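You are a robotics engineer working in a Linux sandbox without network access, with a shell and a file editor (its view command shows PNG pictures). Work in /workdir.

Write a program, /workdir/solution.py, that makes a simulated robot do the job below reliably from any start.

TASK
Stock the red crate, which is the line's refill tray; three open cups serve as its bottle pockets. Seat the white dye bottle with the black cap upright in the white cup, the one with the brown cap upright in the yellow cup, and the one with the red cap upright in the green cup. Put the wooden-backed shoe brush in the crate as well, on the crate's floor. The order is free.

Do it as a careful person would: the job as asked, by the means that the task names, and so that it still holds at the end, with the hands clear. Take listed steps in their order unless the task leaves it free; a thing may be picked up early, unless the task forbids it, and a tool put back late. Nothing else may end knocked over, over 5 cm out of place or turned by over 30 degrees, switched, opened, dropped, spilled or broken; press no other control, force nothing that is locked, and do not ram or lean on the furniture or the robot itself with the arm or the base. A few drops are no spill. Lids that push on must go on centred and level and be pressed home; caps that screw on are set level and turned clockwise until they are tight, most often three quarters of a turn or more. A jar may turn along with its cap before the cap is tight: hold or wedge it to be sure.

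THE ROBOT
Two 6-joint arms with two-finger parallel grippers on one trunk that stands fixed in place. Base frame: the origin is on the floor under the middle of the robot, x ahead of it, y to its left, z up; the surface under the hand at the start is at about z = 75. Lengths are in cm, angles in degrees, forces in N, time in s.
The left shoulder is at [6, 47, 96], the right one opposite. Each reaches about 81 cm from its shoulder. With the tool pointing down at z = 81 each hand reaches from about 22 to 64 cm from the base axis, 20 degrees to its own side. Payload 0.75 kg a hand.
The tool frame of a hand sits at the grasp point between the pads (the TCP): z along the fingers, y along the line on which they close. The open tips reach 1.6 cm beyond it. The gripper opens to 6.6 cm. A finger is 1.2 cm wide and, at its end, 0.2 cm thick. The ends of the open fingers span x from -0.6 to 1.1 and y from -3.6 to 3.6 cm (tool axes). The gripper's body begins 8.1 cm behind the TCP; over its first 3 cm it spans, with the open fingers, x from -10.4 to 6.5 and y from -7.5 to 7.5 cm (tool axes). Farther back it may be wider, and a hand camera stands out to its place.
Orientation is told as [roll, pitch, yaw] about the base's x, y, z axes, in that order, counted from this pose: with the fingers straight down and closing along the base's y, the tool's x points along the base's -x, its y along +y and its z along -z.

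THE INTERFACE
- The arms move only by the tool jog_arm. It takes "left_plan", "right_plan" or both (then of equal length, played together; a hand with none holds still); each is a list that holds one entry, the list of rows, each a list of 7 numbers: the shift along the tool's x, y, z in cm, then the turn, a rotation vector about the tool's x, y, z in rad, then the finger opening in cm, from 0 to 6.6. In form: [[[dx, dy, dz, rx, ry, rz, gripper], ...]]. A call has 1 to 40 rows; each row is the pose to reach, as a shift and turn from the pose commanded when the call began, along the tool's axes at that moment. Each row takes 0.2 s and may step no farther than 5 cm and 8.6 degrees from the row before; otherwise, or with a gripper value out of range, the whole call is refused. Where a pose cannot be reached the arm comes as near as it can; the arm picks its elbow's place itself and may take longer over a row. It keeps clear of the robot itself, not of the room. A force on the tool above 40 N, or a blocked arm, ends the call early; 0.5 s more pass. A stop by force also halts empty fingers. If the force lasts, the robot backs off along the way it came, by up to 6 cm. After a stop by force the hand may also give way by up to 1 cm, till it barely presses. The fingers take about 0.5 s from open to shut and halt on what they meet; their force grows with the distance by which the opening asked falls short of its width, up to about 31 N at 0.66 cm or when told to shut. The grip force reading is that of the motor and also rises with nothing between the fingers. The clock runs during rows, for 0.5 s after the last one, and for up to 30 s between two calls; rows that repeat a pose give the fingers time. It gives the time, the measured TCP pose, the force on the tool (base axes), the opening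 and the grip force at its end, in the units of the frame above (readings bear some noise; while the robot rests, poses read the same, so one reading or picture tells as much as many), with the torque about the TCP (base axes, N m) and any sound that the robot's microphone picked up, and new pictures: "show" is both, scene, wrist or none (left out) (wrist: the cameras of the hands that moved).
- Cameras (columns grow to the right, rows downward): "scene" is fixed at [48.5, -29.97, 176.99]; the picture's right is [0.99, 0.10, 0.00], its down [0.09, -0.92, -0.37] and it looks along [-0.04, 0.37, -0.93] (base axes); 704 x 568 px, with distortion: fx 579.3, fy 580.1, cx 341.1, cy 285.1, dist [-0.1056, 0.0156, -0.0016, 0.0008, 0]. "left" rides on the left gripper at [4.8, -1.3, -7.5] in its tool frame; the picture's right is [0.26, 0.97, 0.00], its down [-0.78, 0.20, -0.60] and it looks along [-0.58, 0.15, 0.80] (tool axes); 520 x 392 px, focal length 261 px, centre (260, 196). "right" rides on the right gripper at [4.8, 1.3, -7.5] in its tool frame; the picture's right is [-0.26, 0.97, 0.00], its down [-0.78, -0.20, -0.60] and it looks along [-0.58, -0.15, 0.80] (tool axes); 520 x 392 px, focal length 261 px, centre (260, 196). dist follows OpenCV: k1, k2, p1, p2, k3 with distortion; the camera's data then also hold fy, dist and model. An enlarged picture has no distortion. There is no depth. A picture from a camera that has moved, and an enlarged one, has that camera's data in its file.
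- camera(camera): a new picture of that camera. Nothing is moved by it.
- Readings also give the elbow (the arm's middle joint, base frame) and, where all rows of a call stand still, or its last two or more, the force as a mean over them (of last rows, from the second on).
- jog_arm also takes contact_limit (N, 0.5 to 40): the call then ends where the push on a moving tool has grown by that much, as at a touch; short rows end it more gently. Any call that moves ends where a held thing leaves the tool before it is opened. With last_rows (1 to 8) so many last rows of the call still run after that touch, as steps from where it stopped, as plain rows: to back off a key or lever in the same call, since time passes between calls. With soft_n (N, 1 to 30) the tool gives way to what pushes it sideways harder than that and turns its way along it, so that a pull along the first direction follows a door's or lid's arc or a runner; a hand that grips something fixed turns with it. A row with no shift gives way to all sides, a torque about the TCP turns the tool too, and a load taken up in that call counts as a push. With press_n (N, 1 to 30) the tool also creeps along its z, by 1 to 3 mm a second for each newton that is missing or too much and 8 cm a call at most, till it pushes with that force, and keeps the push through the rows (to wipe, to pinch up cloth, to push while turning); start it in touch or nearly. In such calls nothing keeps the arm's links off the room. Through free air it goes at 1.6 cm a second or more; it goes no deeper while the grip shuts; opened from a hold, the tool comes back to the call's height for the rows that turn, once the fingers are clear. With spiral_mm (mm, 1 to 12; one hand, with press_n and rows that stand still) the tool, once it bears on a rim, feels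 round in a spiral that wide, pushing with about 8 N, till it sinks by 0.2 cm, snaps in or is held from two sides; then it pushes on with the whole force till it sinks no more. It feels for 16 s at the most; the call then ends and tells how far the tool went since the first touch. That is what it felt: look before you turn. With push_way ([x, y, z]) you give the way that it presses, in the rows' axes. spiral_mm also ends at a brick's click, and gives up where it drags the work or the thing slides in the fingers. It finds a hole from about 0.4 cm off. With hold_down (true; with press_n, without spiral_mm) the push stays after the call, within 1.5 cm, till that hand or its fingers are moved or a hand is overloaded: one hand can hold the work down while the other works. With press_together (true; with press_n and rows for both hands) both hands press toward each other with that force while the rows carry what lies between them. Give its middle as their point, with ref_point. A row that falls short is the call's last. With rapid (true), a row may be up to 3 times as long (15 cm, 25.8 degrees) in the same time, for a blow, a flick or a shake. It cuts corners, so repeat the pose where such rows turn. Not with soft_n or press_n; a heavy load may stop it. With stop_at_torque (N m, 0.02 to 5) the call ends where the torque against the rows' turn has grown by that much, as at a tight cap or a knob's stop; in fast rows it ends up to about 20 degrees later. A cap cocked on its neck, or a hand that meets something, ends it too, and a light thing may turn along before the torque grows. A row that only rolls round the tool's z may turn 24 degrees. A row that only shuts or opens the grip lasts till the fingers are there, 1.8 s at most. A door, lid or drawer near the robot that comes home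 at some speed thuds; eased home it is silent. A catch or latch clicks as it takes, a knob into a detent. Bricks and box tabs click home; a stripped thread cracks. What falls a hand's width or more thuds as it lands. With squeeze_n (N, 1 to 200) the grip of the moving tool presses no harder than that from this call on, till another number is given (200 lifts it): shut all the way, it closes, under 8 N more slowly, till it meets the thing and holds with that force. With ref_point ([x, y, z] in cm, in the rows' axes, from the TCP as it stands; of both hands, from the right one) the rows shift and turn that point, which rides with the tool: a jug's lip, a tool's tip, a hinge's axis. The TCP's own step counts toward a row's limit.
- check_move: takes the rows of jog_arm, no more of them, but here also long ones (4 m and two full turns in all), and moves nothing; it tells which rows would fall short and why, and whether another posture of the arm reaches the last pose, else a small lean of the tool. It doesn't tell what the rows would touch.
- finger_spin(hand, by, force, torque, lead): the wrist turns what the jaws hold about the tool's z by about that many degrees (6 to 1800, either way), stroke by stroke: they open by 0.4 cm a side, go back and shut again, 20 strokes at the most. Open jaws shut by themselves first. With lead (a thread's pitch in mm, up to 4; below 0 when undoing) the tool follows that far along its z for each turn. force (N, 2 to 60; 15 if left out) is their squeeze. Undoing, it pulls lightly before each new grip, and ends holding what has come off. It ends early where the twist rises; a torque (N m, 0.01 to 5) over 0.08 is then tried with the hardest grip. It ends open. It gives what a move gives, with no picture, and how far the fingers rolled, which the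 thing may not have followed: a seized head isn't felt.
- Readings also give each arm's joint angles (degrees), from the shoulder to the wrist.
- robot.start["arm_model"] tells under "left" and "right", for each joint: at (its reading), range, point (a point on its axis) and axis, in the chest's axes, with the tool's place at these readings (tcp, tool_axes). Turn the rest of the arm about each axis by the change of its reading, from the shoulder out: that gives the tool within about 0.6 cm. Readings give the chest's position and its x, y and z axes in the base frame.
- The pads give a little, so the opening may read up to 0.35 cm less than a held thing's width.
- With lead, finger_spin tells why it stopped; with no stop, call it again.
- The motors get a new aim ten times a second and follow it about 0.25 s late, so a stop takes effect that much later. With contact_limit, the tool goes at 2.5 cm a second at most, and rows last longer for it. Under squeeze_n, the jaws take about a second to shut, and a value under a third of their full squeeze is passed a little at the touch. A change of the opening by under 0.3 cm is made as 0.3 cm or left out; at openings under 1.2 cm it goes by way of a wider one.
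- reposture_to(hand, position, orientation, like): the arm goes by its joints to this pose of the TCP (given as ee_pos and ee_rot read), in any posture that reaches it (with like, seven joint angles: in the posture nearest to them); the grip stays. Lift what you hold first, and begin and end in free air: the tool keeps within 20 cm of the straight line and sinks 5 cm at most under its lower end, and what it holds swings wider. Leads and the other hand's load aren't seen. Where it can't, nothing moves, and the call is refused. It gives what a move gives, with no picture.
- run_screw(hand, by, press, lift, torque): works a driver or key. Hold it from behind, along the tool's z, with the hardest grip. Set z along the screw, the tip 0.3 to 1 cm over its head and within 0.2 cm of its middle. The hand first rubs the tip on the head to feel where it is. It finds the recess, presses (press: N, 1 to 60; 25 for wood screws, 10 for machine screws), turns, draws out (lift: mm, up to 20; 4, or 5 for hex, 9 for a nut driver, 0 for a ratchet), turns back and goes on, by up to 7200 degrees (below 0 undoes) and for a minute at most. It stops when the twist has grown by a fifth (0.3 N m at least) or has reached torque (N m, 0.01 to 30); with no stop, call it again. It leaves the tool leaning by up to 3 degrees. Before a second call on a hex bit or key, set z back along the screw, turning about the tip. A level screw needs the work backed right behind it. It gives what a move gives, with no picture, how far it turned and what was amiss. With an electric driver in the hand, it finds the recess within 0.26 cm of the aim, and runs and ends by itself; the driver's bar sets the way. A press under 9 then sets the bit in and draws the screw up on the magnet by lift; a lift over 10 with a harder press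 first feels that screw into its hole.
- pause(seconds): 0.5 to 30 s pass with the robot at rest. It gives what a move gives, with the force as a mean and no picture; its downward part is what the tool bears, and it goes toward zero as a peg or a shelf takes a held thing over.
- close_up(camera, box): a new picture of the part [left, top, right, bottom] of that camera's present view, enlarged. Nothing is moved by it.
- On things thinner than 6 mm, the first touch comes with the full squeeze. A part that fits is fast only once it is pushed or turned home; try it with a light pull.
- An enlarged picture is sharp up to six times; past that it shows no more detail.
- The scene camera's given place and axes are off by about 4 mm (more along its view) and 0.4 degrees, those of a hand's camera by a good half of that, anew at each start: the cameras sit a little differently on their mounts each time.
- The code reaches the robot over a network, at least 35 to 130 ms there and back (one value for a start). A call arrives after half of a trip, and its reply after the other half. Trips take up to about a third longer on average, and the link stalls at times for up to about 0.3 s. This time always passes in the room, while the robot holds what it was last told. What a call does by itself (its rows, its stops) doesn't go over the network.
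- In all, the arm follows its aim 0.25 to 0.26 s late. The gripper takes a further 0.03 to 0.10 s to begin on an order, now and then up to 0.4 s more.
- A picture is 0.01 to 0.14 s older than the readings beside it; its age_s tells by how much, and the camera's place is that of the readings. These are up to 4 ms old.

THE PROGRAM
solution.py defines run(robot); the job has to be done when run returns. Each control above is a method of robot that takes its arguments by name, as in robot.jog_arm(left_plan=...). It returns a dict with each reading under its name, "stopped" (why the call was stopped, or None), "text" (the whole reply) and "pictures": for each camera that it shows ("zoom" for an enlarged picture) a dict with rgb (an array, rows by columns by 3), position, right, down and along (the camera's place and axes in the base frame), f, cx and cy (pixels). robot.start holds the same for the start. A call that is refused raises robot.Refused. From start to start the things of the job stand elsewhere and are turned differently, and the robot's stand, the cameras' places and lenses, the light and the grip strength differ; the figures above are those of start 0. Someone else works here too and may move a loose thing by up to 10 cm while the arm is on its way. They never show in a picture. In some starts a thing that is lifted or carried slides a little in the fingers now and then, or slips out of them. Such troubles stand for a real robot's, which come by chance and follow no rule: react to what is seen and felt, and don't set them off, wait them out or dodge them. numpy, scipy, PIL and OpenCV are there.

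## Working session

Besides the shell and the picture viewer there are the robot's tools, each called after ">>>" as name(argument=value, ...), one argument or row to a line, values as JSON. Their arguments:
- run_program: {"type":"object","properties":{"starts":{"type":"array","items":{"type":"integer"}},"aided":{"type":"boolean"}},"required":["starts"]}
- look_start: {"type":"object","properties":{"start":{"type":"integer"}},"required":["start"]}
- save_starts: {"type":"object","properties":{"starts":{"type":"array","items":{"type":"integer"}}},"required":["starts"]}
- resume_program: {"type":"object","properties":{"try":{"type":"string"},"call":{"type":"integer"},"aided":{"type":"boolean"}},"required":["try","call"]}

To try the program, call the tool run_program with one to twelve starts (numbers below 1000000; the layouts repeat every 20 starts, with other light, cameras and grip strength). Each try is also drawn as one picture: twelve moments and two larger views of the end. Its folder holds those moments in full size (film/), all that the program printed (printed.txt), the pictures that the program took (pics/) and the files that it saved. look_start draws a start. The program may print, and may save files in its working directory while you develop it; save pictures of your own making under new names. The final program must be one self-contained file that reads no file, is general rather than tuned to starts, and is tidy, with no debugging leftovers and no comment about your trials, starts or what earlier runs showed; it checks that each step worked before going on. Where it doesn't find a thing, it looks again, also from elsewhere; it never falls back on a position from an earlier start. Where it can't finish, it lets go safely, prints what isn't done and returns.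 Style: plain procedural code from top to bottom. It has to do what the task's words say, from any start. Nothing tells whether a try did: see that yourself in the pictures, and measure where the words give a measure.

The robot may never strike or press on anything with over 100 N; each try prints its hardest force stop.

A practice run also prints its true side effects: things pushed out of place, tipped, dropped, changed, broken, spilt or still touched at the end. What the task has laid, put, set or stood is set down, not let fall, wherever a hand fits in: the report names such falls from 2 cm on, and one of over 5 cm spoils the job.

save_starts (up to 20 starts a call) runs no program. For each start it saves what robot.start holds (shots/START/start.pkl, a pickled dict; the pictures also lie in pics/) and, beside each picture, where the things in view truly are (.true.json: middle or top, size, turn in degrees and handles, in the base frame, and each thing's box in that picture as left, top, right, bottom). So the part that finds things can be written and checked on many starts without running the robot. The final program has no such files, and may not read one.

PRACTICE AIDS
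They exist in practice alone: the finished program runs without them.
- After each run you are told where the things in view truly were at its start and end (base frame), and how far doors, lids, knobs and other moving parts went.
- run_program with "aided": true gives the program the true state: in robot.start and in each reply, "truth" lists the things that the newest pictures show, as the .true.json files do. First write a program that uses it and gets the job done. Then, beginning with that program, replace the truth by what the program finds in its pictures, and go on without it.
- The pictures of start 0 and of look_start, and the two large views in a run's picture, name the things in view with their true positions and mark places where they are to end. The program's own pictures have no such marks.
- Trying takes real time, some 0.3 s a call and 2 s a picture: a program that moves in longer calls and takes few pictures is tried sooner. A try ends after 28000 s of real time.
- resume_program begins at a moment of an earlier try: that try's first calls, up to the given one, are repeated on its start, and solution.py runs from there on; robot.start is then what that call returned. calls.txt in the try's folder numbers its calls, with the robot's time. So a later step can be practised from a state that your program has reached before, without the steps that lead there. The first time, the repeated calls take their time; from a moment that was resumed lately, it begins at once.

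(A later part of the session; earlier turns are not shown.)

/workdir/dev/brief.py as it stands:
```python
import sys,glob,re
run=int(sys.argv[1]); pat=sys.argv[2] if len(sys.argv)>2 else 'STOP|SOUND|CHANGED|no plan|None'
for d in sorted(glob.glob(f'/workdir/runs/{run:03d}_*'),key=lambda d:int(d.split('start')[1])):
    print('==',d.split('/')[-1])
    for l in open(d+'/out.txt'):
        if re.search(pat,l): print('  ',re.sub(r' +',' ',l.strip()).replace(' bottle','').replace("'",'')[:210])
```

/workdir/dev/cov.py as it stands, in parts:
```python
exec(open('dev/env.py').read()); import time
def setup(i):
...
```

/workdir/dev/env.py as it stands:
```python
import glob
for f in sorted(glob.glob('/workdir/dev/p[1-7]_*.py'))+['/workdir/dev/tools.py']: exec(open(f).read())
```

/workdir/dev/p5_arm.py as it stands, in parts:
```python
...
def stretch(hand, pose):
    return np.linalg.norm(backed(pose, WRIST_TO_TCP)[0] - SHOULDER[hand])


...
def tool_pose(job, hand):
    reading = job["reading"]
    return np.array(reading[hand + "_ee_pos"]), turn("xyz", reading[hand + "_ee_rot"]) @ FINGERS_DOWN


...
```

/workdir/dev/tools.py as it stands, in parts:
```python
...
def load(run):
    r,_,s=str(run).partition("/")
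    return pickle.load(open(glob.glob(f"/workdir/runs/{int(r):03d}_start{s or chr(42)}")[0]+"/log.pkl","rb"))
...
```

>>> run_program(
  starts=[20,23,25,26,28,30,31,32],
  aided=true,
)

```text
start 20: the program ran to its end; ended at 259 s after 158 calls; force stops 0; side effects: none; picture: runs/019_start20/film.png
truly, at the start (base frame, cm): black dye bottle middle [46.0, 31.0, 82.4], turned -90.0 degrees; mix cup top [60.0, 16.0, 75.8], turned -90.0 degrees; brown dye bottle middle [59.0, 31.0, 82.4], turned -90.0 degrees; mixed cup top [60.0, 5.0, 75.8], turned -90.0 degrees; red dye bottle middle [43.0, -21.0, 82.4], turned -90.0 degrees; dirty cup top [60.0, -6.0, 75.8], turned -90.0 degrees; shoe brush middle [60.0, -22.0, 76.9], turned 0.0 degrees; reject crate middle [54.0, 5.0, 80.0], turned -90.0 degrees; black dye bottle cap middle [46.0, 31.0, 89.2], turned -90.0 degrees; red dye bottle cap middle [43.0, -21.0, 89.2], turned -90.0 degrees; brown dye bottle cap middle [59.0, 31.0, 89.2], turned -90.0 degrees; mixing cup middle [60.0, 16.0, 79.9], turned -90.0 degrees; batch cup middle [60.0, 5.0, 79.9], turned -90.0 degrees; used glue cup middle [60.0, -6.0, 79.4], turned -90.0 degrees
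truly, at the end (base frame, cm): black dye bottle middle [60.0, 16.0, 83.2], turned -104.0 degrees; mix cup top [60.0, 15.9, 75.8], turned -90.0 degrees; brown dye bottle middle [60.8, 5.2, 83.2], turned -117.0 degrees; red dye bottle middle [60.6, -5.8, 83.2], turned -88.0 degrees; dirty cup top [60.0, -6.0, 75.8], turned -90.0 degrees; shoe brush middle [49.1, -3.8, 77.3], turned 90.0 degrees; reject crate middle [54.0, 4.9, 80.0], turned -90.0 degrees; outsole middle [50.4, -48.0, 78.6], turned -86.0 degrees; outsole middle [50.4, -47.0, 77.3], turned -90.0 degrees
Done: the three bottles stand in their cups and the brush lies in the crate.

start 23: the program ran to its end; ended at 220 s after 123 calls; force stops 0; side effects: none; picture: runs/019_start23/film.png
truly, at the start (base frame, cm): black dye bottle middle [36.0, 31.0, 82.4], turned -90.0 degrees; mix cup top [50.0, 16.0, 75.8], turned -90.0 degrees; brown dye bottle middle [49.0, 31.0, 82.4], turned -90.0 degrees; mixed cup top [50.0, 5.0, 75.8], turned -90.0 degrees; red dye bottle middle [33.0, -21.0, 82.4], turned -90.0 degrees; dirty cup top [50.0, -6.0, 75.8], turned -90.0 degrees; shoe brush middle [50.0, -22.0, 76.9], turned 0.0 degrees; reject crate middle [44.0, 5.0, 80.0], turned -90.0 degrees; red dye bottle cap middle [33.0, -21.0, 89.2], turned -90.0 degrees; black dye bottle cap middle [36.0, 31.0, 89.2], turned -90.0 degrees; brown dye bottle cap middle [49.0, 31.0, 89.2], turned -90.0 degrees; used glue cup middle [50.0, -6.0, 79.4], turned -90.0 degrees; batch cup middle [50.0, 5.0, 79.9], turned -90.0 degrees; mixing cup middle [50.0, 16.0, 79.9], turned -90.0 degrees
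truly, at the end (base frame, cm): black dye bottle middle [49.7, 15.4, 83.2], turned -95.0 degrees; brown dye bottle middle [50.2, 5.0, 83.2], turned -109.0 degrees; red dye bottle middle [50.2, -5.8, 83.2], turned -88.0 degrees; dirty cup top [50.0, -6.0, 75.8], turned -90.0 degrees; shoe brush middle [38.9, -1.5, 77.3], turned 89.0 degrees; reject crate middle [44.0, 5.0, 80.0], turned -90.0 degrees; outsole middle [40.4, -48.0, 78.6], turned -86.0 degrees; outsole middle [40.4, -47.0, 77.3], turned -90.0 degrees; pattern board middle [46.0, -51.0, 75.8], turned -88.0 degrees; outsole middle [52.3, -50.9, 78.6], turned -79.0 degrees; outsole middle [52.4, -50.0, 77.3], turned -82.0 degrees
Done: the three bottles stand in their cups and the brush lies in the crate.

start 25: the program ran to its end; ended at 376 s after 205 calls; force stops 0; side effects: none; picture: runs/019_start25/film.png
truly, at the start (base frame, cm): black dye bottle middle [36.0, 36.0, 82.4], turned -90.0 degrees; mix cup top [50.0, 21.0, 75.8], turned -90.0 degrees; brown dye bottle middle [49.0, 36.0, 82.4], turned -90.0 degrees; mixed cup top [50.0, 10.0, 75.8], turned -90.0 degrees; red dye bottle middle [33.0, -16.0, 82.4], turned -90.0 degrees; dirty cup top [50.0, -1.0, 75.8], turned -90.0 degrees; shoe brush middle [50.0, -17.0, 76.9], turned 0.0 degrees; reject crate middle [44.0, 10.0, 80.0], turned -90.0 degrees; red dye bottle cap middle [33.0, -16.0, 89.2], turned -90.0 degrees; black dye bottle cap middle [36.0, 36.0, 89.2], turned -90.0 degrees; brown dye bottle cap middle [49.0, 36.0, 89.2], turned -90.0 degrees; used glue cup middle [50.0, -1.0, 79.4], turned -90.0 degrees; batch cup middle [50.0, 10.0, 79.9], turned -90.0 degrees; mixing cup middle [50.0, 21.0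, 79.9], turned -90.0 degrees; outsole middle [40.4, -43.0, 78.6], turned -86.0 degrees; outsole middle [40.4, -42.0, 77.3], turned -90.0 degrees
truly, at the end (base frame, cm): black dye bottle middle [49.9, 20.9, 83.2], turned -101.0 degrees; mix cup top [50.1, 21.1, 75.8], turned -90.0 degrees; brown dye bottle middle [50.5, 9.9, 83.2], turned -116.0 degrees; red dye bottle middle [50.2, -0.6, 83.2], turned -89.0 degrees; dirty cup top [50.1, -0.9, 75.8], turned -90.0 degrees; shoe brush middle [39.0, 1.8, 77.3], turned -88.0 degrees; reject crate middle [44.1, 10.1, 80.0], turned -90.0 degrees; outsole middle [40.4, -43.0, 78.6], turned -86.0 degrees; outsole middle [40.4, -42.0, 77.3], turned -90.0 degrees; pattern board middle [46.0, -46.0, 75.8], turned -88.0 degrees; outsole middle [52.3, -45.9, 78.6], turned -79.0 degrees; outsole middle [52.4, -45.0, 77.3], turned -82.0 degrees
Done: the three bottles stand in their cups and the brush lies in the crate.

start 26: the program ran to its end; ended at 221 s after 127 calls; force stops 0; side effects: none; picture: runs/019_start26/film.png
truly, at the start (base frame, cm): black dye bottle middle [46.0, 31.0, 82.4], turned -90.0 degrees; mix cup top [60.0, 16.0, 75.8], turned -90.0 degrees; brown dye bottle middle [59.0, 31.0, 82.4], turned -90.0 degrees; mixed cup top [60.0, 5.0, 75.8], turned -90.0 degrees; red dye bottle middle [43.0, -21.0, 82.4], turned -90.0 degrees; dirty cup top [60.0, -6.0, 75.8], turned -90.0 degrees; shoe brush middle [60.0, -22.0, 76.9], turned 0.0 degrees; reject crate middle [54.0, 5.0, 80.0], turned -90.0 degrees; red dye bottle cap middle [43.0, -21.0, 89.2], turned -90.0 degrees; black dye bottle cap middle [46.0, 31.0, 89.2], turned -90.0 degrees; brown dye bottle cap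 middle [59.0, 31.0, 89.2], turned -90.0 degrees; used glue cup middle [60.0, -6.0, 79.4], turned -90.0 degrees; batch cup middle [60.0, 5.0, 79.9], turned -90.0 degrees; mixing cup middle [60.0, 16.0, 79.9], turned -90.0 degrees
truly, at the end (base frame, cm): black dye bottle middle [59.9, 15.7, 83.2], turned -100.0 degrees; mix cup top [60.0, 16.0, 75.8], turned -90.0 degrees; brown dye bottle middle [60.7, 5.3, 83.2], turned -113.0 degrees; red dye bottle middle [59.9, -5.6, 83.2], turned -88.0 degrees; dirty cup top [60.0, -6.0, 75.8], turned -90.0 degrees; shoe brush middle [48.9, -3.5, 77.3], turned 91.0 degrees; reject crate middle [54.0, 5.0, 80.0], turned -90.0 degrees; outsole middle [50.3, -48.0, 78.6], turned -86.0 degrees; outsole middle [50.3, -47.0, 77.3], turned -90.0 degrees
Done: the three bottles stand in their cups and the brush lies in the crate.

start 28: the program ran to its end; ended at 263 s after 132 calls; force stops 0; side effects: none; picture: runs/019_start28/film.png
truly, at the start (base frame, cm): black dye bottle middle [36.0, 21.0, 82.4], turned -90.0 degrees; mix cup top [50.0, 6.0, 75.8], turned -90.0 degrees; brown dye bottle middle [49.0, 21.0, 82.4], turned -90.0 degrees; mixed cup top [50.0, -5.0, 75.8], turned -90.0 degrees; red dye bottle middle [33.0, -31.0, 82.4], turned -90.0 degrees; dirty cup top [50.0, -16.0, 75.8], turned -90.0 degrees; shoe brush middle [50.0, -32.0, 76.9], turned 0.0 degrees; reject crate middle [44.0, -5.0, 80.0], turned -90.0 degrees; red dye bottle cap middle [33.0, -31.0, 89.2], turned -90.0 degrees; black dye bottle cap middle [36.0, 21.0, 89.2], turned -90.0 degrees; brown dye bottle cap middle [49.0, 21.0, 89.2], turned -90.0 degrees; mixing cup middle [50.0, 6.0, 79.9], turned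 -90.0 degrees; batch cup middle [50.0, -5.0, 79.9], turned -90.0 degrees; used glue cup middle [50.0, -16.0, 79.4], turned -90.0 degrees
truly, at the end (base frame, cm): black dye bottle middle [50.3, 6.0, 83.2], turned -91.0 degrees; mix cup top [50.0, 6.0, 75.8], turned -90.0 degrees; brown dye bottle middle [49.8, -5.2, 83.2], turned -108.0 degrees; red dye bottle middle [50.1, -15.9, 83.2], turned -81.0 degrees; dirty cup top [50.0, -16.0, 75.8], turned -90.0 degrees; shoe brush middle [38.6, -11.3, 77.3], turned 89.0 degrees; reject crate middle [44.0, -5.0, 80.0], turned -90.0 degrees; outsole middle [40.3, -58.0, 78.6], turned -86.0 degrees; outsole middle [40.3, -57.0, 77.3], turned -90.0 degrees; pattern board middle [46.0, -61.0, 75.8], turned -88.0 degrees; outsole middle [52.3, -60.9, 78.6], turned -79.0 degrees; outsole middle [52.3, -60.0, 77.3], turned -82.0 degrees
Done: the three bottles stand in their cups and the brush lies in the crate.

start 30: the program ran to its end; ended at 242 s after 131 calls; force stops 0; side effects: none; picture: runs/019_start30/film.png
truly, at the start (base frame, cm): black dye bottle middle [36.0, 31.0, 82.4], turned -90.0 degrees; mix cup top [50.0, 16.0, 75.8], turned -90.0 degrees; brown dye bottle middle [49.0, 31.0, 82.4], turned -90.0 degrees; mixed cup top [50.0, 5.0, 75.8], turned -90.0 degrees; red dye bottle middle [33.0, -21.0, 82.4], turned -90.0 degrees; dirty cup top [50.0, -6.0, 75.8], turned -90.0 degrees; shoe brush middle [50.0, -22.0, 76.9], turned 0.0 degrees; reject crate middle [44.0, 5.0, 80.0], turned -90.0 degrees; red dye bottle cap middle [33.0, -21.0, 89.2], turned -90.0 degrees; black dye bottle cap middle [36.0, 31.0, 89.2], turned -90.0 degrees; brown dye bottle cap middle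 [49.0, 31.0, 89.2], turned -90.0 degrees; mixing cup middle [50.0, 16.0, 79.9], turned -90.0 degrees; used glue cup middle [50.0, -6.0, 79.4], turned -90.0 degrees; batch cup middle [50.0, 5.0, 79.9], turned -90.0 degrees
truly, at the end (base frame, cm): black dye bottle middle [49.7, 15.9, 83.2], turned -100.0 degrees; mix cup top [50.0, 16.0, 75.8], turned -90.0 degrees; brown dye bottle middle [50.1, 5.1, 83.2], turned -116.0 degrees; mixed cup top [50.0, 5.0, 75.8], turned -90.0 degrees; red dye bottle middle [49.7, -5.5, 83.2], turned -85.0 degrees; dirty cup top [50.0, -6.0, 75.8], turned -90.0 degrees; shoe brush middle [38.3, 1.5, 77.3], turned -90.0 degrees; reject crate middle [44.0, 5.0, 80.0], turned -90.0 degrees; outsole middle [40.3, -48.0, 78.6], turned -86.0 degrees; outsole middle [40.3, -47.0, 77.3], turned -90.0 degrees; pattern board middle [46.0, -51.0, 75.8], turned -88.0 degrees; outsole middle [52.3, -50.9, 78.6], turned -79.0 degrees; outsole middle [52.3, -50.0, 77.3], turned -82.0 degrees
Done: the three bottles stand in their cups and the brush lies in the crate.

start 31: the program ran to its end; ended at 342 s after 176 calls; force stops 4, the hardest at 40 N; side effects: none; picture: runs/019_start31/film.png
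truly, at the start (base frame, cm): black dye bottle middle [41.0, 31.0, 82.4], turned -90.0 degrees; mix cup top [55.0, 16.0, 75.8], turned -90.0 degrees; brown dye bottle middle [54.0, 31.0, 82.4], turned -90.0 degrees; mixed cup top [55.0, 5.0, 75.8], turned -90.0 degrees; red dye bottle middle [38.0, -21.0, 82.4], turned -90.0 degrees; dirty cup top [55.0, -6.0, 75.8], turned -90.0 degrees; shoe brush middle [55.0, -22.0, 76.9], turned 0.0 degrees; reject crate middle [49.0, 5.0, 80.0], turned -90.0 degrees; red dye bottle cap middle [38.0, -21.0, 89.2], turned -90.0 degrees; brown dye bottle cap middle [54.0, 31.0, 89.2], turned -90.0 degrees; mixing cup middle [55.0, 16.0, 79.9], turned -90.0 degrees; used glue cup middle [55.0, -6.0, 79.4], turned -90.0 degrees; batch cup middle [55.0, 5.0, 79.9], turned -90.0 degrees
truly, at the end (base frame, cm): black dye bottle middle [55.5, 16.0, 83.2], turned -94.0 degrees; brown dye bottle middle [55.7, 5.0, 83.2], turned -111.0 degrees; red dye bottle middle [55.6, -6.2, 83.2], turned -90.0 degrees; dirty cup top [55.0, -6.0, 75.8], turned -90.0 degrees; shoe brush middle [44.0, -2.4, 77.3], turned 88.0 degrees; reject crate middle [49.0, 5.0, 80.0], turned -90.0 degrees; outsole middle [45.4, -48.0, 78.6], turned -86.0 degrees; outsole middle [45.4, -47.0, 77.3], turned -90.0 degrees; pattern board middle [51.0, -51.0, 75.8], turned -88.0 degrees
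Done: the three bottles stand in their cups and the brush lies in the crate.

start 32: the program ran to its end; ended at 235 s after 131 calls; force stops 0; side effects: none; picture: runs/019_start32/film.png
truly, at the start (base frame, cm): black dye bottle middle [36.0, 31.0, 82.4], turned -90.0 degrees; mix cup top [50.0, 16.0, 75.8], turned -90.0 degrees; brown dye bottle middle [49.0, 31.0, 82.4], turned -90.0 degrees; mixed cup top [50.0, 5.0, 75.8], turned -90.0 degrees; red dye bottle middle [33.0, -21.0, 82.4], turned -90.0 degrees; dirty cup top [50.0, -6.0, 75.8], turned -90.0 degrees; shoe brush middle [50.0, -22.0, 76.9], turned 0.0 degrees; reject crate middle [44.0, 5.0, 80.0], turned -90.0 degrees; red dye bottle cap middle [33.0, -21.0, 89.2], turned -90.0 degrees; black dye bottle cap middle [36.0, 31.0, 89.2], turned -90.0 degrees; brown dye bottle cap middle [49.0, 31.0, 89.2], turned -90.0 degrees; mixing cup middle [50.0, 16.0, 79.9], turned -90.0 degrees; used glue cup middle [50.0, -6.0, 79.4], turned -90.0 degrees; batch cup middle [50.0, 5.0, 79.9], turned -90.0 degrees; outsole middle [40.4, -47.0, 77.3], turned -90.0 degrees; outsole middle [40.4, -48.0, 78.6], turned -86.0 degrees
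truly, at the end (base frame, cm): black dye bottle middle [49.8, 15.7, 83.2], turned -98.0 degrees; brown dye bottle middle [50.1, 5.0, 83.2], turned -115.0 degrees; mixed cup top [50.0, 5.0, 75.8], turned -90.0 degrees; red dye bottle middle [49.9, -5.7, 83.2], turned -89.0 degrees; dirty cup top [50.0, -6.0, 75.8], turned -90.0 degrees; shoe brush middle [39.1, -1.4, 77.3], turned -91.0 degrees; reject crate middle [44.0, 5.0, 80.0], turned -90.0 degrees; outsole middle [40.4, -48.0, 78.6], turned -86.0 degrees; outsole middle [40.4, -47.0, 77.3], turned -90.0 degrees; pattern board middle [46.0, -51.0, 75.8], turned -88.0 degrees; outsole middle [52.3, -50.9, 78.6], turned -79.0 degrees; outsole middle [52.4, -50.0, 77.3], turned -82.0 degrees
Done: the three bottles stand in their cups and the brush lies in the crate.
```

```bash
cd /workdir; python3 dev/brief.py 19 'STOP|SOUND|SHORT|no plan|DISTURBED|MISSING|let go|hinge| plan |None' | cut -c1-150
```

```text
== 019_start20
   4 12s plan brush across -2.17 right [ 25.59 55.52 78.6 -0. 0. -25.24] (array([48.51, -4.18, 75.4 ]), 90)
   43 74s plan black cap -0.5 left [-23.44 42.36 89.97 -30. -0. -0. ] (array([59.34, 15.07, 75.8 ]), 0)
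   78 124s plan brown cap 1.0 left [-17.98 54.32 89.82 -45. 0. 0. ] (array([59.36, 3.96, 75.8 ]), 0)
   92 148s STOP stopped in row 11 (left hand): the held thing left the tool; the commanded pose is now the measured one
   97 158s plan brown cap 1.0 left [-19.81 54.54 89.82 -45. -0. -0. ] (array([59.37, 3.91, 75.8 ]), 0)
   128 209s plan red cap 0.5 right [ 34.4 43.65 89.88 -40. -0. -0. ] (array([59.46, -6.92, 75.8 ]), 0)
== 019_start23
   4 12s plan brush across -2.95 right [ 29.42 50.27 78.6 -0. 0. -29.45] (array([38.78, -1.52, 75.4 ]), 90)
   33 71s plan black cap -0.5 left [-28.84 33.61 89.97 -30. 0. 0. ] (array([49.81, 15.63, 75.8 ]), 0)
   62 119s plan brown cap -0.5 left [-20.97 45.39 89.97 -30. 0. 0. ] (array([49.77, 4.59, 75.8 ]), 0)
   97 173s plan red cap -0.5 right [ 43.78 36.73 89.97 -30. -0. -0. ] (array([49.82, -6.24, 75.8 ]), 1)
== 019_start25
   4 11s plan brush across -2.6 right [ 32.51 54.44 78.6 0. -0. -32.7 ] (array([38.78, 1.24, 75.4 ]), -90)
   17 48s plan brush across -2.65 right [ 28.78 46.17 78.6 0. 0. -24.79] (array([38.77, 1.26, 75.4 ]), -90)
   68 118s let go brush [ 42.97 -25.01 75. ]
   80 154s plan brush across -2.68 right [ 30.16 44.37 78.6 0. -0. -21.71] (array([38.85, 1.36, 75.4 ]), -90)
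   117 226s plan black cap -0.5 left [-21.39 31.44 89.97 -30. 0. 0. ] (array([49.81, 20.5 , 75.8 ]), 0)
   146 275s plan brown cap -0.5 left [-15.23 43.78 89.97 -30. 0. 0. ] (array([49.68, 9.51, 75.8 ]), 0)
   175 324s plan red cap 0.35 right [ 48.39 40.01 89.97 -30. -0. -0. ] (array([49.9 , -1.49, 75.8 ]), 0)
== 019_start26
   4 12s plan brush across -2.12 right [ 25.95 55.98 78.6 0. -0. -25.77] (array([48.76, -3.71, 75.4 ]), 90)
   35 70s plan black cap -0.5 left [-22.6 42.62 89.97 -30. 0. 0. ] (array([59.73, 15.46, 75.8 ]), 0)
   68 121s plan brown cap 1.18 left [-17.44 54.63 89.82 -45. 0. 0. ] (array([59.66, 4.39, 75.8 ]), -1)
   97 172s plan red cap 0.5 right [ 34.65 44.23 89.88 -40. 0. 0. ] (array([59.78, -6.46, 75.8 ]), 1)
== 019_start28
   4 12s plan brush across -3.07 right [ 20.1 46.53 78.6 0. 0. -19.61] (array([ 38.56, -10.41, 75.4 ]), 90)
   17 50s plan brush across -3.09 right [ 15.02 37.97 78.6 -0. 0. -16.15] (array([ 38.57, -10.4 , 75.4 ]), 90)
   46 111s plan black cap -0.5 left [-40.75 38.5 89.97 -30. 0. 0. ] (array([49.53, 6.71, 75.8 ]), 0)
   75 160s plan brown cap 0.53 left [-30.83 48.87 89.88 -40. 0. 0. ] (array([49.42, -4.14, 75.8 ]), 0)
   102 212s plan red cap -0.5 right [ 31.97 31.15 89.97 -30. -0. -0. ] (array([ 49.64, -15.17, 75.8 ]), 0)
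== 019_start30
   4 12s plan brush across -2.9 right [ 31.12 50. 78.6 0. -0. -31.17] (array([37.85, -0.36, 75.4 ]), -90)
   37 83s plan black cap -0.5 left [-27.96 32.1 89.97 -30. 0. 0. ] (array([48.77, 16.78, 75.8 ]), 0)
   70 135s plan brown cap -0.5 left [-20.09 44.01 89.97 -30. 0. 0. ] (array([48.85, 5.7 , 75.8 ]), 0)
   100 186s plan red cap -0.24 right [ 46.02 36.75 89.97 -30. 0. 0. ] (array([48.83, -5.18, 75.8 ]), 0)
== 019_start31
   4 12s plan brush across -2.74 right [ 26.12 56.94 78.6 0. 0. -26.16] (array([44.14, -3.13, 75.4 ]), -90)
   18 43s STOP stopped in row 16 (right hand): the force on the tool passed its limit at 40 N (the readings are from after th
   19 44s STOP stopped in row 4 (right hand): the force on the tool passed its limit at 40 N (the readings are from after the
   19 44s let go brush [ 55.13 -21.93 75. ]
   30 70s plan brush across -2.72 right [ 25.92 57.03 78.6 0. 0. -29.94] (array([44.13, -3.12, 75.4 ]), 90)
   44 102s STOP stopped in row 18 (right hand): the force on the tool passed its limit at 40 N (the readings are from after th
   45 105s STOP stopped in row 12 (right hand): the force on the tool passed its limit at 40 N (the readings are from after th
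   45 105s let go brush [ 55.29 -21.94 75. ]
   56 134s plan brush across -2.43 right [ 29.25 52.73 78.6 0. 0. -37.2 ] (array([44.16, -2.13, 75.4 ]), -90)
   84 192s plan black cap -0.5 left [-24.34 38.35 89.97 -30. 0. 0. ] (array([55.27, 16.01, 75.8 ]), 2)
   117 241s plan brown cap 0.0 left [-18.35 50.37 89.93 -35. 0. 0. ] (array([55.08, 4.9 , 75.8 ]), 0)
   146 292s plan red cap 0.0 right [ 39.16 40.9 89.93 -35. -0. -0. ] (array([55.17, -5.91, 75.8 ]), -1)
== 019_start32
   4 12s plan brush across -2.83 right [ 29.35 50.45 78.6 -0. -0. -29.7 ] (array([39.25, -1.37, 75.4 ]), -91)
   39 84s plan black cap -0.5 left [-27.91 34. 89.97 -30. 0. 0. ] (array([50.3, 15.8, 75.8]), 1)
   70 132s plan brown cap -0.5 left [-20.49 45.9 89.97 -30. 0. 0. ] (array([50.23, 4.74, 75.8 ]), 1)
   101 184s plan red cap -0.5 right [ 43.86 36.99 89.97 -30. 0. 0. ] (array([50.09, -6.12, 75.8 ]), 0)
```

```bash
cd /workdir; grep -v "found" runs/019_start31/out.txt | sed -n 3,48p | cut -c1-150;  echo; grep -v "found" runs/019_start25/out.txt | sed -n 3,72p | grep -v travel | cut -c1-130
```

```text
4 12s plan brush across -2.74 right [ 26.12  56.94  78.6    0.     0.   -26.16] (array([44.14, -3.13, 75.4 ]), -90)
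4 12s travel left [ 26.84  -2.57 108.43] (0, 0)
6 24s register {'crate': 0.81, 'white cup': 0.94, 'yellow cup': 0.96, 'green cup': 1.0} v0
6 24s travel right [ 57.13 -21.93  99.  ] (0, 0)
10 31s take brush 3.0 match 1.0 error [-0.07 -0.11  7.96] | off [ 0.2  0.  -0.5] ax [ 0.4 -1. ] v1
12 33s take brush 0.2 match 1.0 error [ 0.28 -0.1   3.25] | off [ 0.2  0.  -0.5] ax [ 0.2 -0.5] v2
14 35s take brush 0 match 1.0 error [-0.1  -0.01 -0.05] | off [ 0.2 -0.  -0.5] ax [ 0.3 -0.8] v3
15 36s width 5.13
17 39s lifted brush match 0.94 w 5.13 slid [ 0.07 -0.06 -0.05] tilt 1 | off [ 0.1  0.  -0.5] ax [-0.9  0.8] v4
17 39s travel right [44.21 -5.12 92.98] (0, 0)
18 43s STOP stopped in row 16 (right hand): the force on the tool passed its limit at 40 N (the readings are from after th
19 44s STOP stopped in row 4 (right hand): the force on the tool passed its limit at 40 N (the readings are from after the
19 44s let go brush [ 55.13 -21.93  75.  ]
20 46s travel right [ 57.12 -21.87  92.98] (0, 0)
22 52s set down brush 5.0 [0.14 0.04 6.18]
23 53s set down brush 1.5 [-0.07 -0.16  1.9 ]
24 55s set down brush -0.8 [ 0.13 -0.05 -0.43]
26 59s travel right [ 24.13 -55.45 110.  ] (0, 0)
27 63s travel left [ 24.13  55.45 110.  ] (0, 0)
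30 70s plan brush across -2.72 right [ 25.92  57.03  78.6    0.     0.   -29.94] (array([44.13, -3.12, 75.4 ]), 90)
30 70s travel left [ 26.83  -2.56 108.43] (0, 0)
32 84s register {'crate': 0.8, 'white cup': 0.92, 'yellow cup': 0.98, 'green cup': 0.98} v5
32 84s travel right [ 57.29 -22.08  99.  ] (0, 0)
36 91s take brush 3.0 match 1.0 error [ 0.27 -0.01  8.36] | off [ 0.2  0.  -0.5] ax [ 0.6 -1.1] v6
38 92s take brush 0.2 match 1.0 error [ 0.37 -0.04  3.  ] | off [ 0.1 -0.  -0.5] ax [ 0.4 -1.1] v7
40 94s take brush 0 match 1.0 error [-0.1   0.08  0.08] | off [ 0.2 -0.  -0.5] ax [ 0.1 -0.8] v8
41 95s width 5.13
43 98s lifted brush match 0.92 w 5.13 slid [ 0.09 -0.13 -0.14] tilt 1 | off [ 0.1 -0.  -0.4] ax [-0.5 -0.4] v9
43 98s travel right [44.19 -5.15 92.99] (0, 0)
44 102s STOP stopped in row 18 (right hand): the force on the tool passed its limit at 40 N (the readings are from after th
45 105s STOP stopped in row 12 (right hand): the force on the tool passed its limit at 40 N (the readings are from after th
45 105s let go brush [ 55.29 -21.94  75.  ]
46 106s travel right [ 57.33 -22.01  92.99] (0, 0)
48 115s set down brush 5.0 [ 0.33 -0.08  6.  ]
49 116s set down brush 1.5 [0.   0.1  1.49]
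50 118s set down brush -0.8 [ 0.13  0.13 -0.43]
52 122s travel right [ 24.13 -55.45 110.  ] (0, 0)
53 126s travel left [ 24.13  55.45 110.  ] (0, 0)
56 134s plan brush across -2.43 right [ 29.25  52.73  78.6    0.     0.   -37.2 ] (array([44.16, -2.13, 75.4 ]), -90)
56 134s travel left [ 19.49   5.06 108.78] (0, 0)
58 147s register {'crate': 0.79, 'white cup': 0.98, 'yellow cup': 0.98, 'green cup': 1.0} v10
58 147s travel right [ 52.01 -21.24  99.  ] (0, 0)
61 154s take brush 3.0 match 1.0 error [ 0.5  -0.13  8.52] | off [ 0.2  0.4 -0.5] ax [ 0.2 -1.1] v11
63 156s take brush 0.2 match 1.0 error [ 0.17 -0.08  3.05] | off [ 0.1  0.4 -0.4] ax [ 0.5 -1.5] v12
65 157s take brush 0 match 0.99 error [ 0.21 -0.16  0.15] | off [ 0.1  0.3 -0.3] ax [ 0.9 -1.3] v13
66 158s width 5.13

4 11s plan brush across -2.6 right [ 32.51  54.44  78.6    0.    -0.   -32.7 ] (array([38.78,  1.24, 75.4 ]), -90)
6 24s register {'crate': 0.89, 'white cup': 1.0, 'yellow cup': 1.0, 'green cup': 1.0} v0
10 32s take brush 3.0 match 1.0 error [ 0.02 -0.39  8.5 ] | off [ 0.1 -0.6 -0.6] ax [0.6 2.5] v1
12 34s take brush 0.2 match 0.07 error [-0.35 -0.55  2.71] | off [ 7.   6.  -0.7] ax [0.8 2.4] v2
17 48s plan brush across -2.65 right [ 28.78  46.17  78.6    0.     0.   -24.79] (array([38.77,  1.26, 75.4 ]), -90)
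19 63s register {'crate': 0.88, 'white cup': 0.93, 'yellow cup': 1.0, 'green cup': 1.0} v3
23 70s take brush 3.0 match 1.0 error [ 0.05 -0.22  8.54] | off [ 0.  -0.4 -0.6] ax [0.6 2.2] v4
25 72s take brush 0.2 match 1.0 error [-0.64 -0.28  2.51] | off [ 0.3 -0.5 -0.5] ax [0.6 3.4] v5
27 73s take brush 0 match 1.0 error [-0.42 -0.05  0.05] | off [ 0.6 -0.5 -0.4] ax [0.4 4. ] v6
29 74s take brush 0 match 0.97 error [ 0.33 -0.08  0.04] | off [ 0.6 -0.5 -0.4] ax [0.3 4. ] v7
31 76s take brush 0 match 1.0 error [ 0.24 -0.   -0.11] | off [ 0.5 -0.5 -0.4] ax [0.2 3.6] v8
33 77s take brush 0 match 1.0 error [-0.2   0.17 -0.45] | off [ 0.6 -0.5 -0.4] ax [0.3 3.6] v9
35 78s take brush 0 match 1.0 error [-0.35  0.21 -0.43] | off [ 0.6 -0.5 -0.4] ax [0.3 3.7] v10
36 80s width 5.0
38 83s lifted brush match 0.89 w 5.0 slid [ 0.21 -0.42  0.  ] tilt 5 | off [ 0.5 -0.6 -0.4] ax [0.1 4.8] v11
41 93s put brush [0.83] error [  0.18  -0.35 -12.33] askew 3.4 w 5.0 | off [-0.  -0.7 -0.1] ax [-2.8 -0.2] v12
43 94s put brush [0.81] error [  0.34  -0.18 -11.48] askew 0.7 w 5.0 | off [-0.1 -0.6 -0. ] ax [-0.5 -0.3] v13
45 96s put brush [0.75] error [-0.13 -0.15 -9.27] askew 1.6 w 5.0 | off [-0.  -0.6 -0.1] ax [ 1.2 -1. ] v14
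47 98s put brush [0.79] error [  0.25   0.21 -11.71] askew 1.2 w 5.0 | off [-0.2 -0.7  0.1] ax [-0.3  1.1] v15
49 100s put brush [0.74] error [-0.41 -0.24 -9.78] askew 1.6 w 5.0 | off [-0.2 -0.7  0.1] ax [ 1.3 -0.9] v16
51 102s put brush [0.81] error [  0.32   0.34 -10.98] askew 1.7 w 5.0 | off [-0.3 -0.7  0.3] ax [-1.2  1.2] v17
53 103s put brush [0.75] error [-0.17 -0.16 -9.07] askew 1.3 w 5.0 | off [-0.3 -0.7  0.3] ax [ 1.  -0.8] v18
55 105s put brush [0.79] error [  0.19   0.19 -11.21] askew 1.5 w 5.0 | off [-0.3 -0.6  0.3] ax [-0.9  1.2] v19
57 107s put brush [0.76] error [-0.24 -0.2  -9.16] askew 1.3 w 5.0 | off [-0.3 -0.7  0.3] ax [ 1.1 -0.8] v20
59 109s put brush [0.79] error [  0.27   0.23 -10.9 ] askew 1.7 w 5.0 | off [-0.4 -0.7  0.3] ax [-1.3  1.1] v21
61 110s put brush [0.74] error [-0.22 -0.35 -9.27] askew 1.6 w 5.0 | off [-0.3 -0.8  0.3] ax [ 1.2 -1. ] v22
63 112s put brush [0.83] error [  0.31   0.35 -10.67] askew 1.9 w 5.0 | off [-0.4 -0.7  0.3] ax [-1.5  1.1] v23
65 114s put brush [0.77] error [-0.11 -0.23 -8.89] askew 1.3 w 5.0 | off [-0.3 -0.7  0.3] ax [ 1.  -0.8] v24
67 116s put brush [0.85] error [-0.13 -0.11 -2.85] askew 0.7 w 5.0 | off [-0.3 -0.7  0.1] ax [ 0.5 -0.5] v25
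68 118s let go brush [ 42.97 -25.01  75.  ]
72 135s set down brush 5.0 [ 0.08 -0.02  4.77]
73 136s set down brush 1.5 [0.13 0.16 1.55]
74 138s set down brush -0.8 [ 0.08  0.16 -0.5 ]
80 154s plan brush across -2.68 right [ 30.16  44.37  78.6    0.    -0.   -21.71] (array([38.85,  1.36, 75.4 ]), -90)
82 167s register {'crate': 0.9, 'white cup': 1.0, 'yellow cup': 1.0, 'green cup': 0.98} v26
86 174s take brush 3.0 match 1.0 error [ 0.12 -0.18  8.4 ] | off [ 0.1 -0.5 -0.6] ax [0.4 2.6] v27
88 176s take brush 0.2 match 1.0 error [-0.76 -0.2   2.68] | off [ 0.4 -0.6 -0.6] ax [0.4 3.5] v28
90 177s take brush 0 match 0.99 error [-0.28  0.02  0.1 ] | off [ 0.6 -0.5 -0.5] ax [0.5 3.4] v29
92 178s take brush 0 match 1.0 error [-0.07 -0.07 -0.05] | off [ 0.6 -0.5 -0.5] ax [0.4 3.6] v30
93 180s width 5.11
95 183s lifted brush match 0.92 w 5.11 slid [ 0.19 -0.26 -0.01] tilt 5 | off [ 0.4 -0.6 -0.5] ax [-0.5  4.7] v31
98 194s put brush [0.68] error [ -0.05  -0.66 -13.85] askew 2.3 w 5.11 | off [-0.  -0.5 -0. ] ax [-1.7 -0.8] v32
100 196s put brush [0.79] error [  0.51   0.   -10.43] askew 1.7 w 5.11 | off [-0.2 -0.4  0. ] ax [-1.6  0.6] v33
102 197s put brush [0.8] error [  0.05  -0.09 -10.62] askew 0.5 w 5.11 | off [-0.2 -0.3  0.1] ax [-0.1  0.5] v34
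104 199s put brush [0.79] error [-0.09  0.14 -8.1 ] askew 0.5 w 5.11 | off [-0.2 -0.4  0.1] ax [ 0.4 -0.1] v35
106 201s put brush [0.93] error [-0.35 -0.43 -4.16] askew 2.2 w 5.11 | off [-0.1 -0.3 -0. ] ax [ 1.7 -1.4] v36
108 203s put brush [0.78] error [ 0.1   0.08 -1.84] askew 0.3 w 5.11 | off [-0.1 -0.4 -0.1] ax [0.2 0. ] v37
110 204s put brush [0.81] error [ 0.02 -0.12 -0.02] askew 0.4 w 5.11 | off [-0.2 -0.3 -0.1] ax [ 0.4 -0. ] v38
117 226s plan black bottle cap -0.5 left [-21.39  31.44  89.97 -30.     0.     0.  ] (array([49.81, 20.5 , 75.8 ]), 0)
119 237s register {'crate': 0.0, 'white cup': 1.0, 'yellow cup': 0.97, 'green cup': 1.0} v39
123 242s take black bottle 3.0 match 1.0 error [-0.54  0.51  7.7 ] | off [1.1 0.1 0.4] ax [ 2.2 -1.1] v40
125 244s take black bottle 0.2 match 1.0 error [-0.42 -0.07  2.75] | off [ 0.9 -0.1  0.1] ax [ 2.1 -1.1] v41
127 246s take black bottle 0 match 0.96 error [ 0.04 -0.23  0.3 ] | off [ 0.8 -0.2  0.1] ax [ 1.9 -1. ] v42
```

```bash
cd /workdir; cat > /tmp/st.py <<'EOF'
exec(open('dev/env.py').read())
D=load(sys.argv[1])
for k in map(int,sys.argv[2:]):
    n,kw,r=D['calls'][k]
    if n!='jog_arm': continue
    h='left' if 'left_plan' in kw else 'right'
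    job={'reading':r}; p=tool_pose(job,h)
    print(k,h,len(kw[h+'_plan'][0]),'pos',p[0],'stretch %.1f'%stretch(h,p),'J',r[h+'_joint angles'],'F',r[h+'_contact_force'],(r['stopped'] or '')[:400])
EOF
python3 /tmp/st.py 19/31 15 16 17 18 19 20 21 42 43 44 45 46 47
```

```text
15 right 2 pos [ 57.04 -21.85  78.06] stretch 56.8 J [26.2, 56.5, 0.0, 52.1, -0.1, 71.0, 22.5] F [-17.7, -9.3, 4.5] 
16 right 12 pos [ 56.89 -21.95  91.16] stretch 59.4 J [26.2, 52.8, 0.0, 33.9, -0.1, 95.4, 22.6] F [-10.2, -6.7, -8.5] 
18 right 40 pos [ 53.89 -16.64  90.87] stretch 59.4 J [32.3, 52.8, 0.0, 34.5, 0.2, 94.9, 56.3] F [-25.6, -16.8, -7.8] stopped in row 16 (right hand): the force on the tool passed its limit at 40 N (the readings are from after the stop); the commanded pose is now the measured one
19 right 30 pos [ 53.47 -15.79  91.04] stretch 59.3 J [33.4, 52.4, 0.0, 35.0, -0.2, 94.3, 62.0] F [1.2, 1.2, 2.1] stopped in row 4 (right hand): the force on the tool passed its limit at 40 N (the readings are from after the stop); the commanded pose is now the measured one
20 right 3 pos [ 53.36 -15.86  90.94] stretch 59.3 J [33.4, 52.4, 0.0, 35.1, -0.2, 94.5, 62.0] F [22.5, 15.3, -1.2] 
21 right 14 pos [ 57.08 -21.79  91.59] stretch 59.4 J [26.0, 52.2, 0.0, 34.3, 0.6, 94.5, 26.1] F [28.5, 15.1, 4.7] 
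42 right 12 pos [ 57.17 -22.19  91.65] stretch 59.4 J [25.9, 52.1, 0.0, 34.3, 0.0, 94.8, 25.5] F [-17.0, -6.4, -8.2] 
44 right 40 pos [ 53.69 -16.28  91.08] stretch 59.2 J [32.7, 51.9, 0.0, 35.8, 0.4, 93.9, 62.2] F [-14.7, -7.3, -3.9] stopped in row 18 (right hand): the force on the tool passed its limit at 40 N (the readings are from after the stop); the commanded pose is now the measured one
45 right 29 pos [ 50.66 -12.26  91.14] stretch 59.0 J [37.7, 50.9, 0.0, 37.6, 0.4, 92.8, 88.0] F [-14.4, -11.2, -5.3] stopped in row 12 (right hand): the force on the tool passed its limit at 40 N (the readings are from after the stop); the commanded pose is now the measured one
46 right 3 pos [ 50.72 -12.47  92.49] stretch 59.3 J [37.5, 50.8, 0.0, 35.2, 0.4, 95.3, 87.7] F [-19.4, -14.1, -8.8] 
47 right 23 pos [ 57.41 -22.04  92.91] stretch 59.3 J [25.5, 50.6, 0.0, 34.6, 1.0, 93.9, 29.1] F [-8.8, -2.3, -2.8] 
```

```bash
cd /workdir; cat > /tmp/ph.py <<'EOF'
exec(open('dev/env.py').read())
for d in sorted(glob.glob('runs/019*/log.pkl')):
    D=pickle.load(open(d,'rb')); R=[]
    for n,kw,r in D['calls']:
        if n!='jog_arm': continue
        h='left' if 'left_plan' in kw else 'right'
        R.append((stretch(h,tool_pose({'reading':r},h)),np.linalg.norm(r[h+'_contact_force'])))
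    R=np.array(R); e=[0,45,50,53,55,56.5,58,61]
    print(d[9:17],' '.join('%s:%4.0f'%(b,R[(R[:,0]>a)&(R[:,0]<=b),1].max(initial=0)) for a,b in zip(e,e[1:])))
EOF
python3 /tmp/ph.py
for R in 59.4 57.6; do sed "s/^exec(open('dev\/env.py').read()); import time/exec(open('dev\/env.py').read()); import time; REACH=$R/" dev/cov.py > /tmp/cov_$R.py; (python3 /tmp/cov_$R.py move brush 0 7 13 > /tmp/o_$R.txt; python3 /tmp/cov_$R.py rand brush 0 7 >> /tmp/o_$R.txt; python3 /tmp/cov_$R.py fall brown_bottle 0 7 >> /tmp/o_$R.txt ) & done; wait; cat /tmp/o_59.4.txt; echo; cat /tmp/o_57.6.txt
```

```text
start20/ 45:  16 50:  18 53:   0 55:  15 56.5:  25 58:  34 61:  35
start23/ 45:  16 50:  17 53:  24 55:  30 56.5:  32 58:  11 61:  33
start25/ 45:  14 50:  20 53:  20 55:  29 56.5:  31 58:  35 61:  38
start26/ 45:  16 50:  17 53:  20 55:  30 56.5:  31 58:  36 61:  36
start28/ 45:  15 50:  14 53:  21 55:  24 56.5:  30 58:  20 61:  39
start30/ 45:  15 50:  22 53:  22 55:  25 56.5:  27 58:  28 61:  35
start31/ 45:  17 50:  17 53:  23 55:  27 56.5:  21 58:  33 61:  37
start32/ 45:  13 50:  16 53:  20 55:  17 56.5:  27 58:  29 61:  30
0 brush   ...   |  .....  |  XKKKK  | .XKKKKK | .DDDDDD | .DDDDDD | .DDDDDD |  DDDDD  52s
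7 brush   ...   |  .....  |  XKKKD  | .XKKKDD | .DDDDDD | .DDDDDD | .DDDDDD |  DDDDD  60s
13 brush   ...   |  .....  |  XKKKK  | .XKKKKK | .DKKKRD | .DDDDDD | .DDDDDD |  DDDDD  85s
0 brush DDDDDDDDDDDDDDDDDDDKDDDDDDDKDDDDDDDDDDDDDDDDDDDDDDDDDDDDDDDD 51s
7 brush DDDDDDDDDDDDDDDDDDDDDDDDDDDDDDDDDDDDDDDDDDDDDDDDDDDDDDDDDDDD 63s
0 brown bottle RDDDDDD..... | XRDDDDD..... | XRDDDDD..... 10s
7 brown bottle RDDDDDD..... | XDDDDDD..... | XDDDDDD..... 9s

0 brush   ...   |  .....  |  XKKKK  | .XKKKKK | .DKKKKK | .DDDDDD | .DDDDDD |  DDDDD  80s
7 brush   ...   |  .....  |  XKKKK  | .XKKKKD | .DDDDDD | .DDDDDD | .DDDDDD |  DDDDD  59s
13 brush   ...   |  .....  |  XKKKK  | .XKKKKK | .RRRKKK | .RRDDDD | .RRDDDD |  DDDDD  118s
0 brush DDDDDDDDDDDDDDDDDDDKDDDDDDDKDDDDDDDDDDDDDDDDDDDDDDDDDDDDDDDD 51s
7 brush DDDDDDDDDDDDDDDDDDDDDDDDDDDDDDDDDDDDDDDDDDDDDDDDDDDDDDDDDDDD 61s
0 brown bottle XDDDDDD..... | XRDDDDD..... | XXDDDDD..... 12s
7 brown bottle RDDDDDD..... | XDDDDDD..... | XDDDDDD..... 9s
```

```bash
cd /workdir; cat > /tmp/ph.py <<'EOF'
exec(open('dev/env.py').read())
R=[]
for d in sorted(glob.glob('runs/019*/log.pkl')):
    D=pickle.load(open(d,'rb'))
    for n,kw,r in D['calls']:
        if n!='jog_arm': continue
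        h='left' if 'left_plan' in kw else 'right'; p=tool_pose({'reading':r},h)
        R.append((stretch(h,p),p[0][2],np.linalg.norm(r[h+'_contact_force'])))
R=np.array(R); e=[0,45,50,52,54,55,56,57,58,59,61]
for lo,hi in ((0,80),(80,120)):
    for a,b in zip(e,e[1:]):
        m=(R[:,0]>a)&(R[:,0]<=b)&(R[:,1]>lo)&(R[:,1]<=hi)
        if m.any(): print(lo,hi,'stretch',a,b,'n',m.sum(),'median %.0f p90 %.0f max %.0f'%(np.median(R[m,2]),np.percentile(R[m,2],90),R[m,2].max()))
EOF
python3 /tmp/ph.py; grep -n "REACH" dev/p[5-7]*.py | cut -c1-170
```

```text
0 80 stretch 0 45 n 2 median 8 p90 8 max 9
0 80 stretch 45 50 n 14 median 10 p90 17 max 19
0 80 stretch 50 52 n 8 median 10 p90 19 max 22
0 80 stretch 52 54 n 2 median 13 p90 17 max 18
0 80 stretch 55 56 n 10 median 19 p90 26 max 31
0 80 stretch 56 57 n 12 median 10 p90 22 max 27
0 80 stretch 57 58 n 7 median 11 p90 19 max 26
0 80 stretch 58 59 n 2 median 9 p90 12 max 13
80 120 stretch 0 45 n 275 median 11 p90 14 max 17
80 120 stretch 45 50 n 66 median 9 p90 17 max 22
80 120 stretch 50 52 n 44 median 9 p90 20 max 24
80 120 stretch 52 54 n 30 median 8 p90 20 max 27
80 120 stretch 54 55 n 25 median 9 p90 27 max 30
80 120 stretch 55 56 n 39 median 11 p90 27 max 32
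80 120 stretch 56 57 n 29 median 11 p90 27 max 34
80 120 stretch 57 58 n 31 median 15 p90 34 max 36
80 120 stretch 58 59 n 26 median 31 p90 37 max 38
80 120 stretch 59 61 n 42 median 15 p90 33 max 39
dev/p5_arm.py:9:REACH = 59.4
dev/p5_arm.py:37:    if stretch(hand, pose) <= REACH:
dev/p5_arm.py:42:        too_far = stretch(hand, (pose[0], turn_by(lean * outward) @ pose[1])) > REACH
dev/p5_arm.py:51:    if not 15 < span < REACH + 0.1 or out < 12:
dev/p7_flow.py:36:    if stretch(hand, top if hold == "cap" else tool) > REACH + 0.5:
dev/p7_flow.py:83:            angles = wrist_angles(hand, within_reach(hand, tool)) if stretch(hand, tool) < REACH + 0.5 else None
dev/p7_flow.py:133:            if stretch(hand, end) < REACH + 0.5 and wrist_angles(hand, within_reach(hand, end)) is not None:
```

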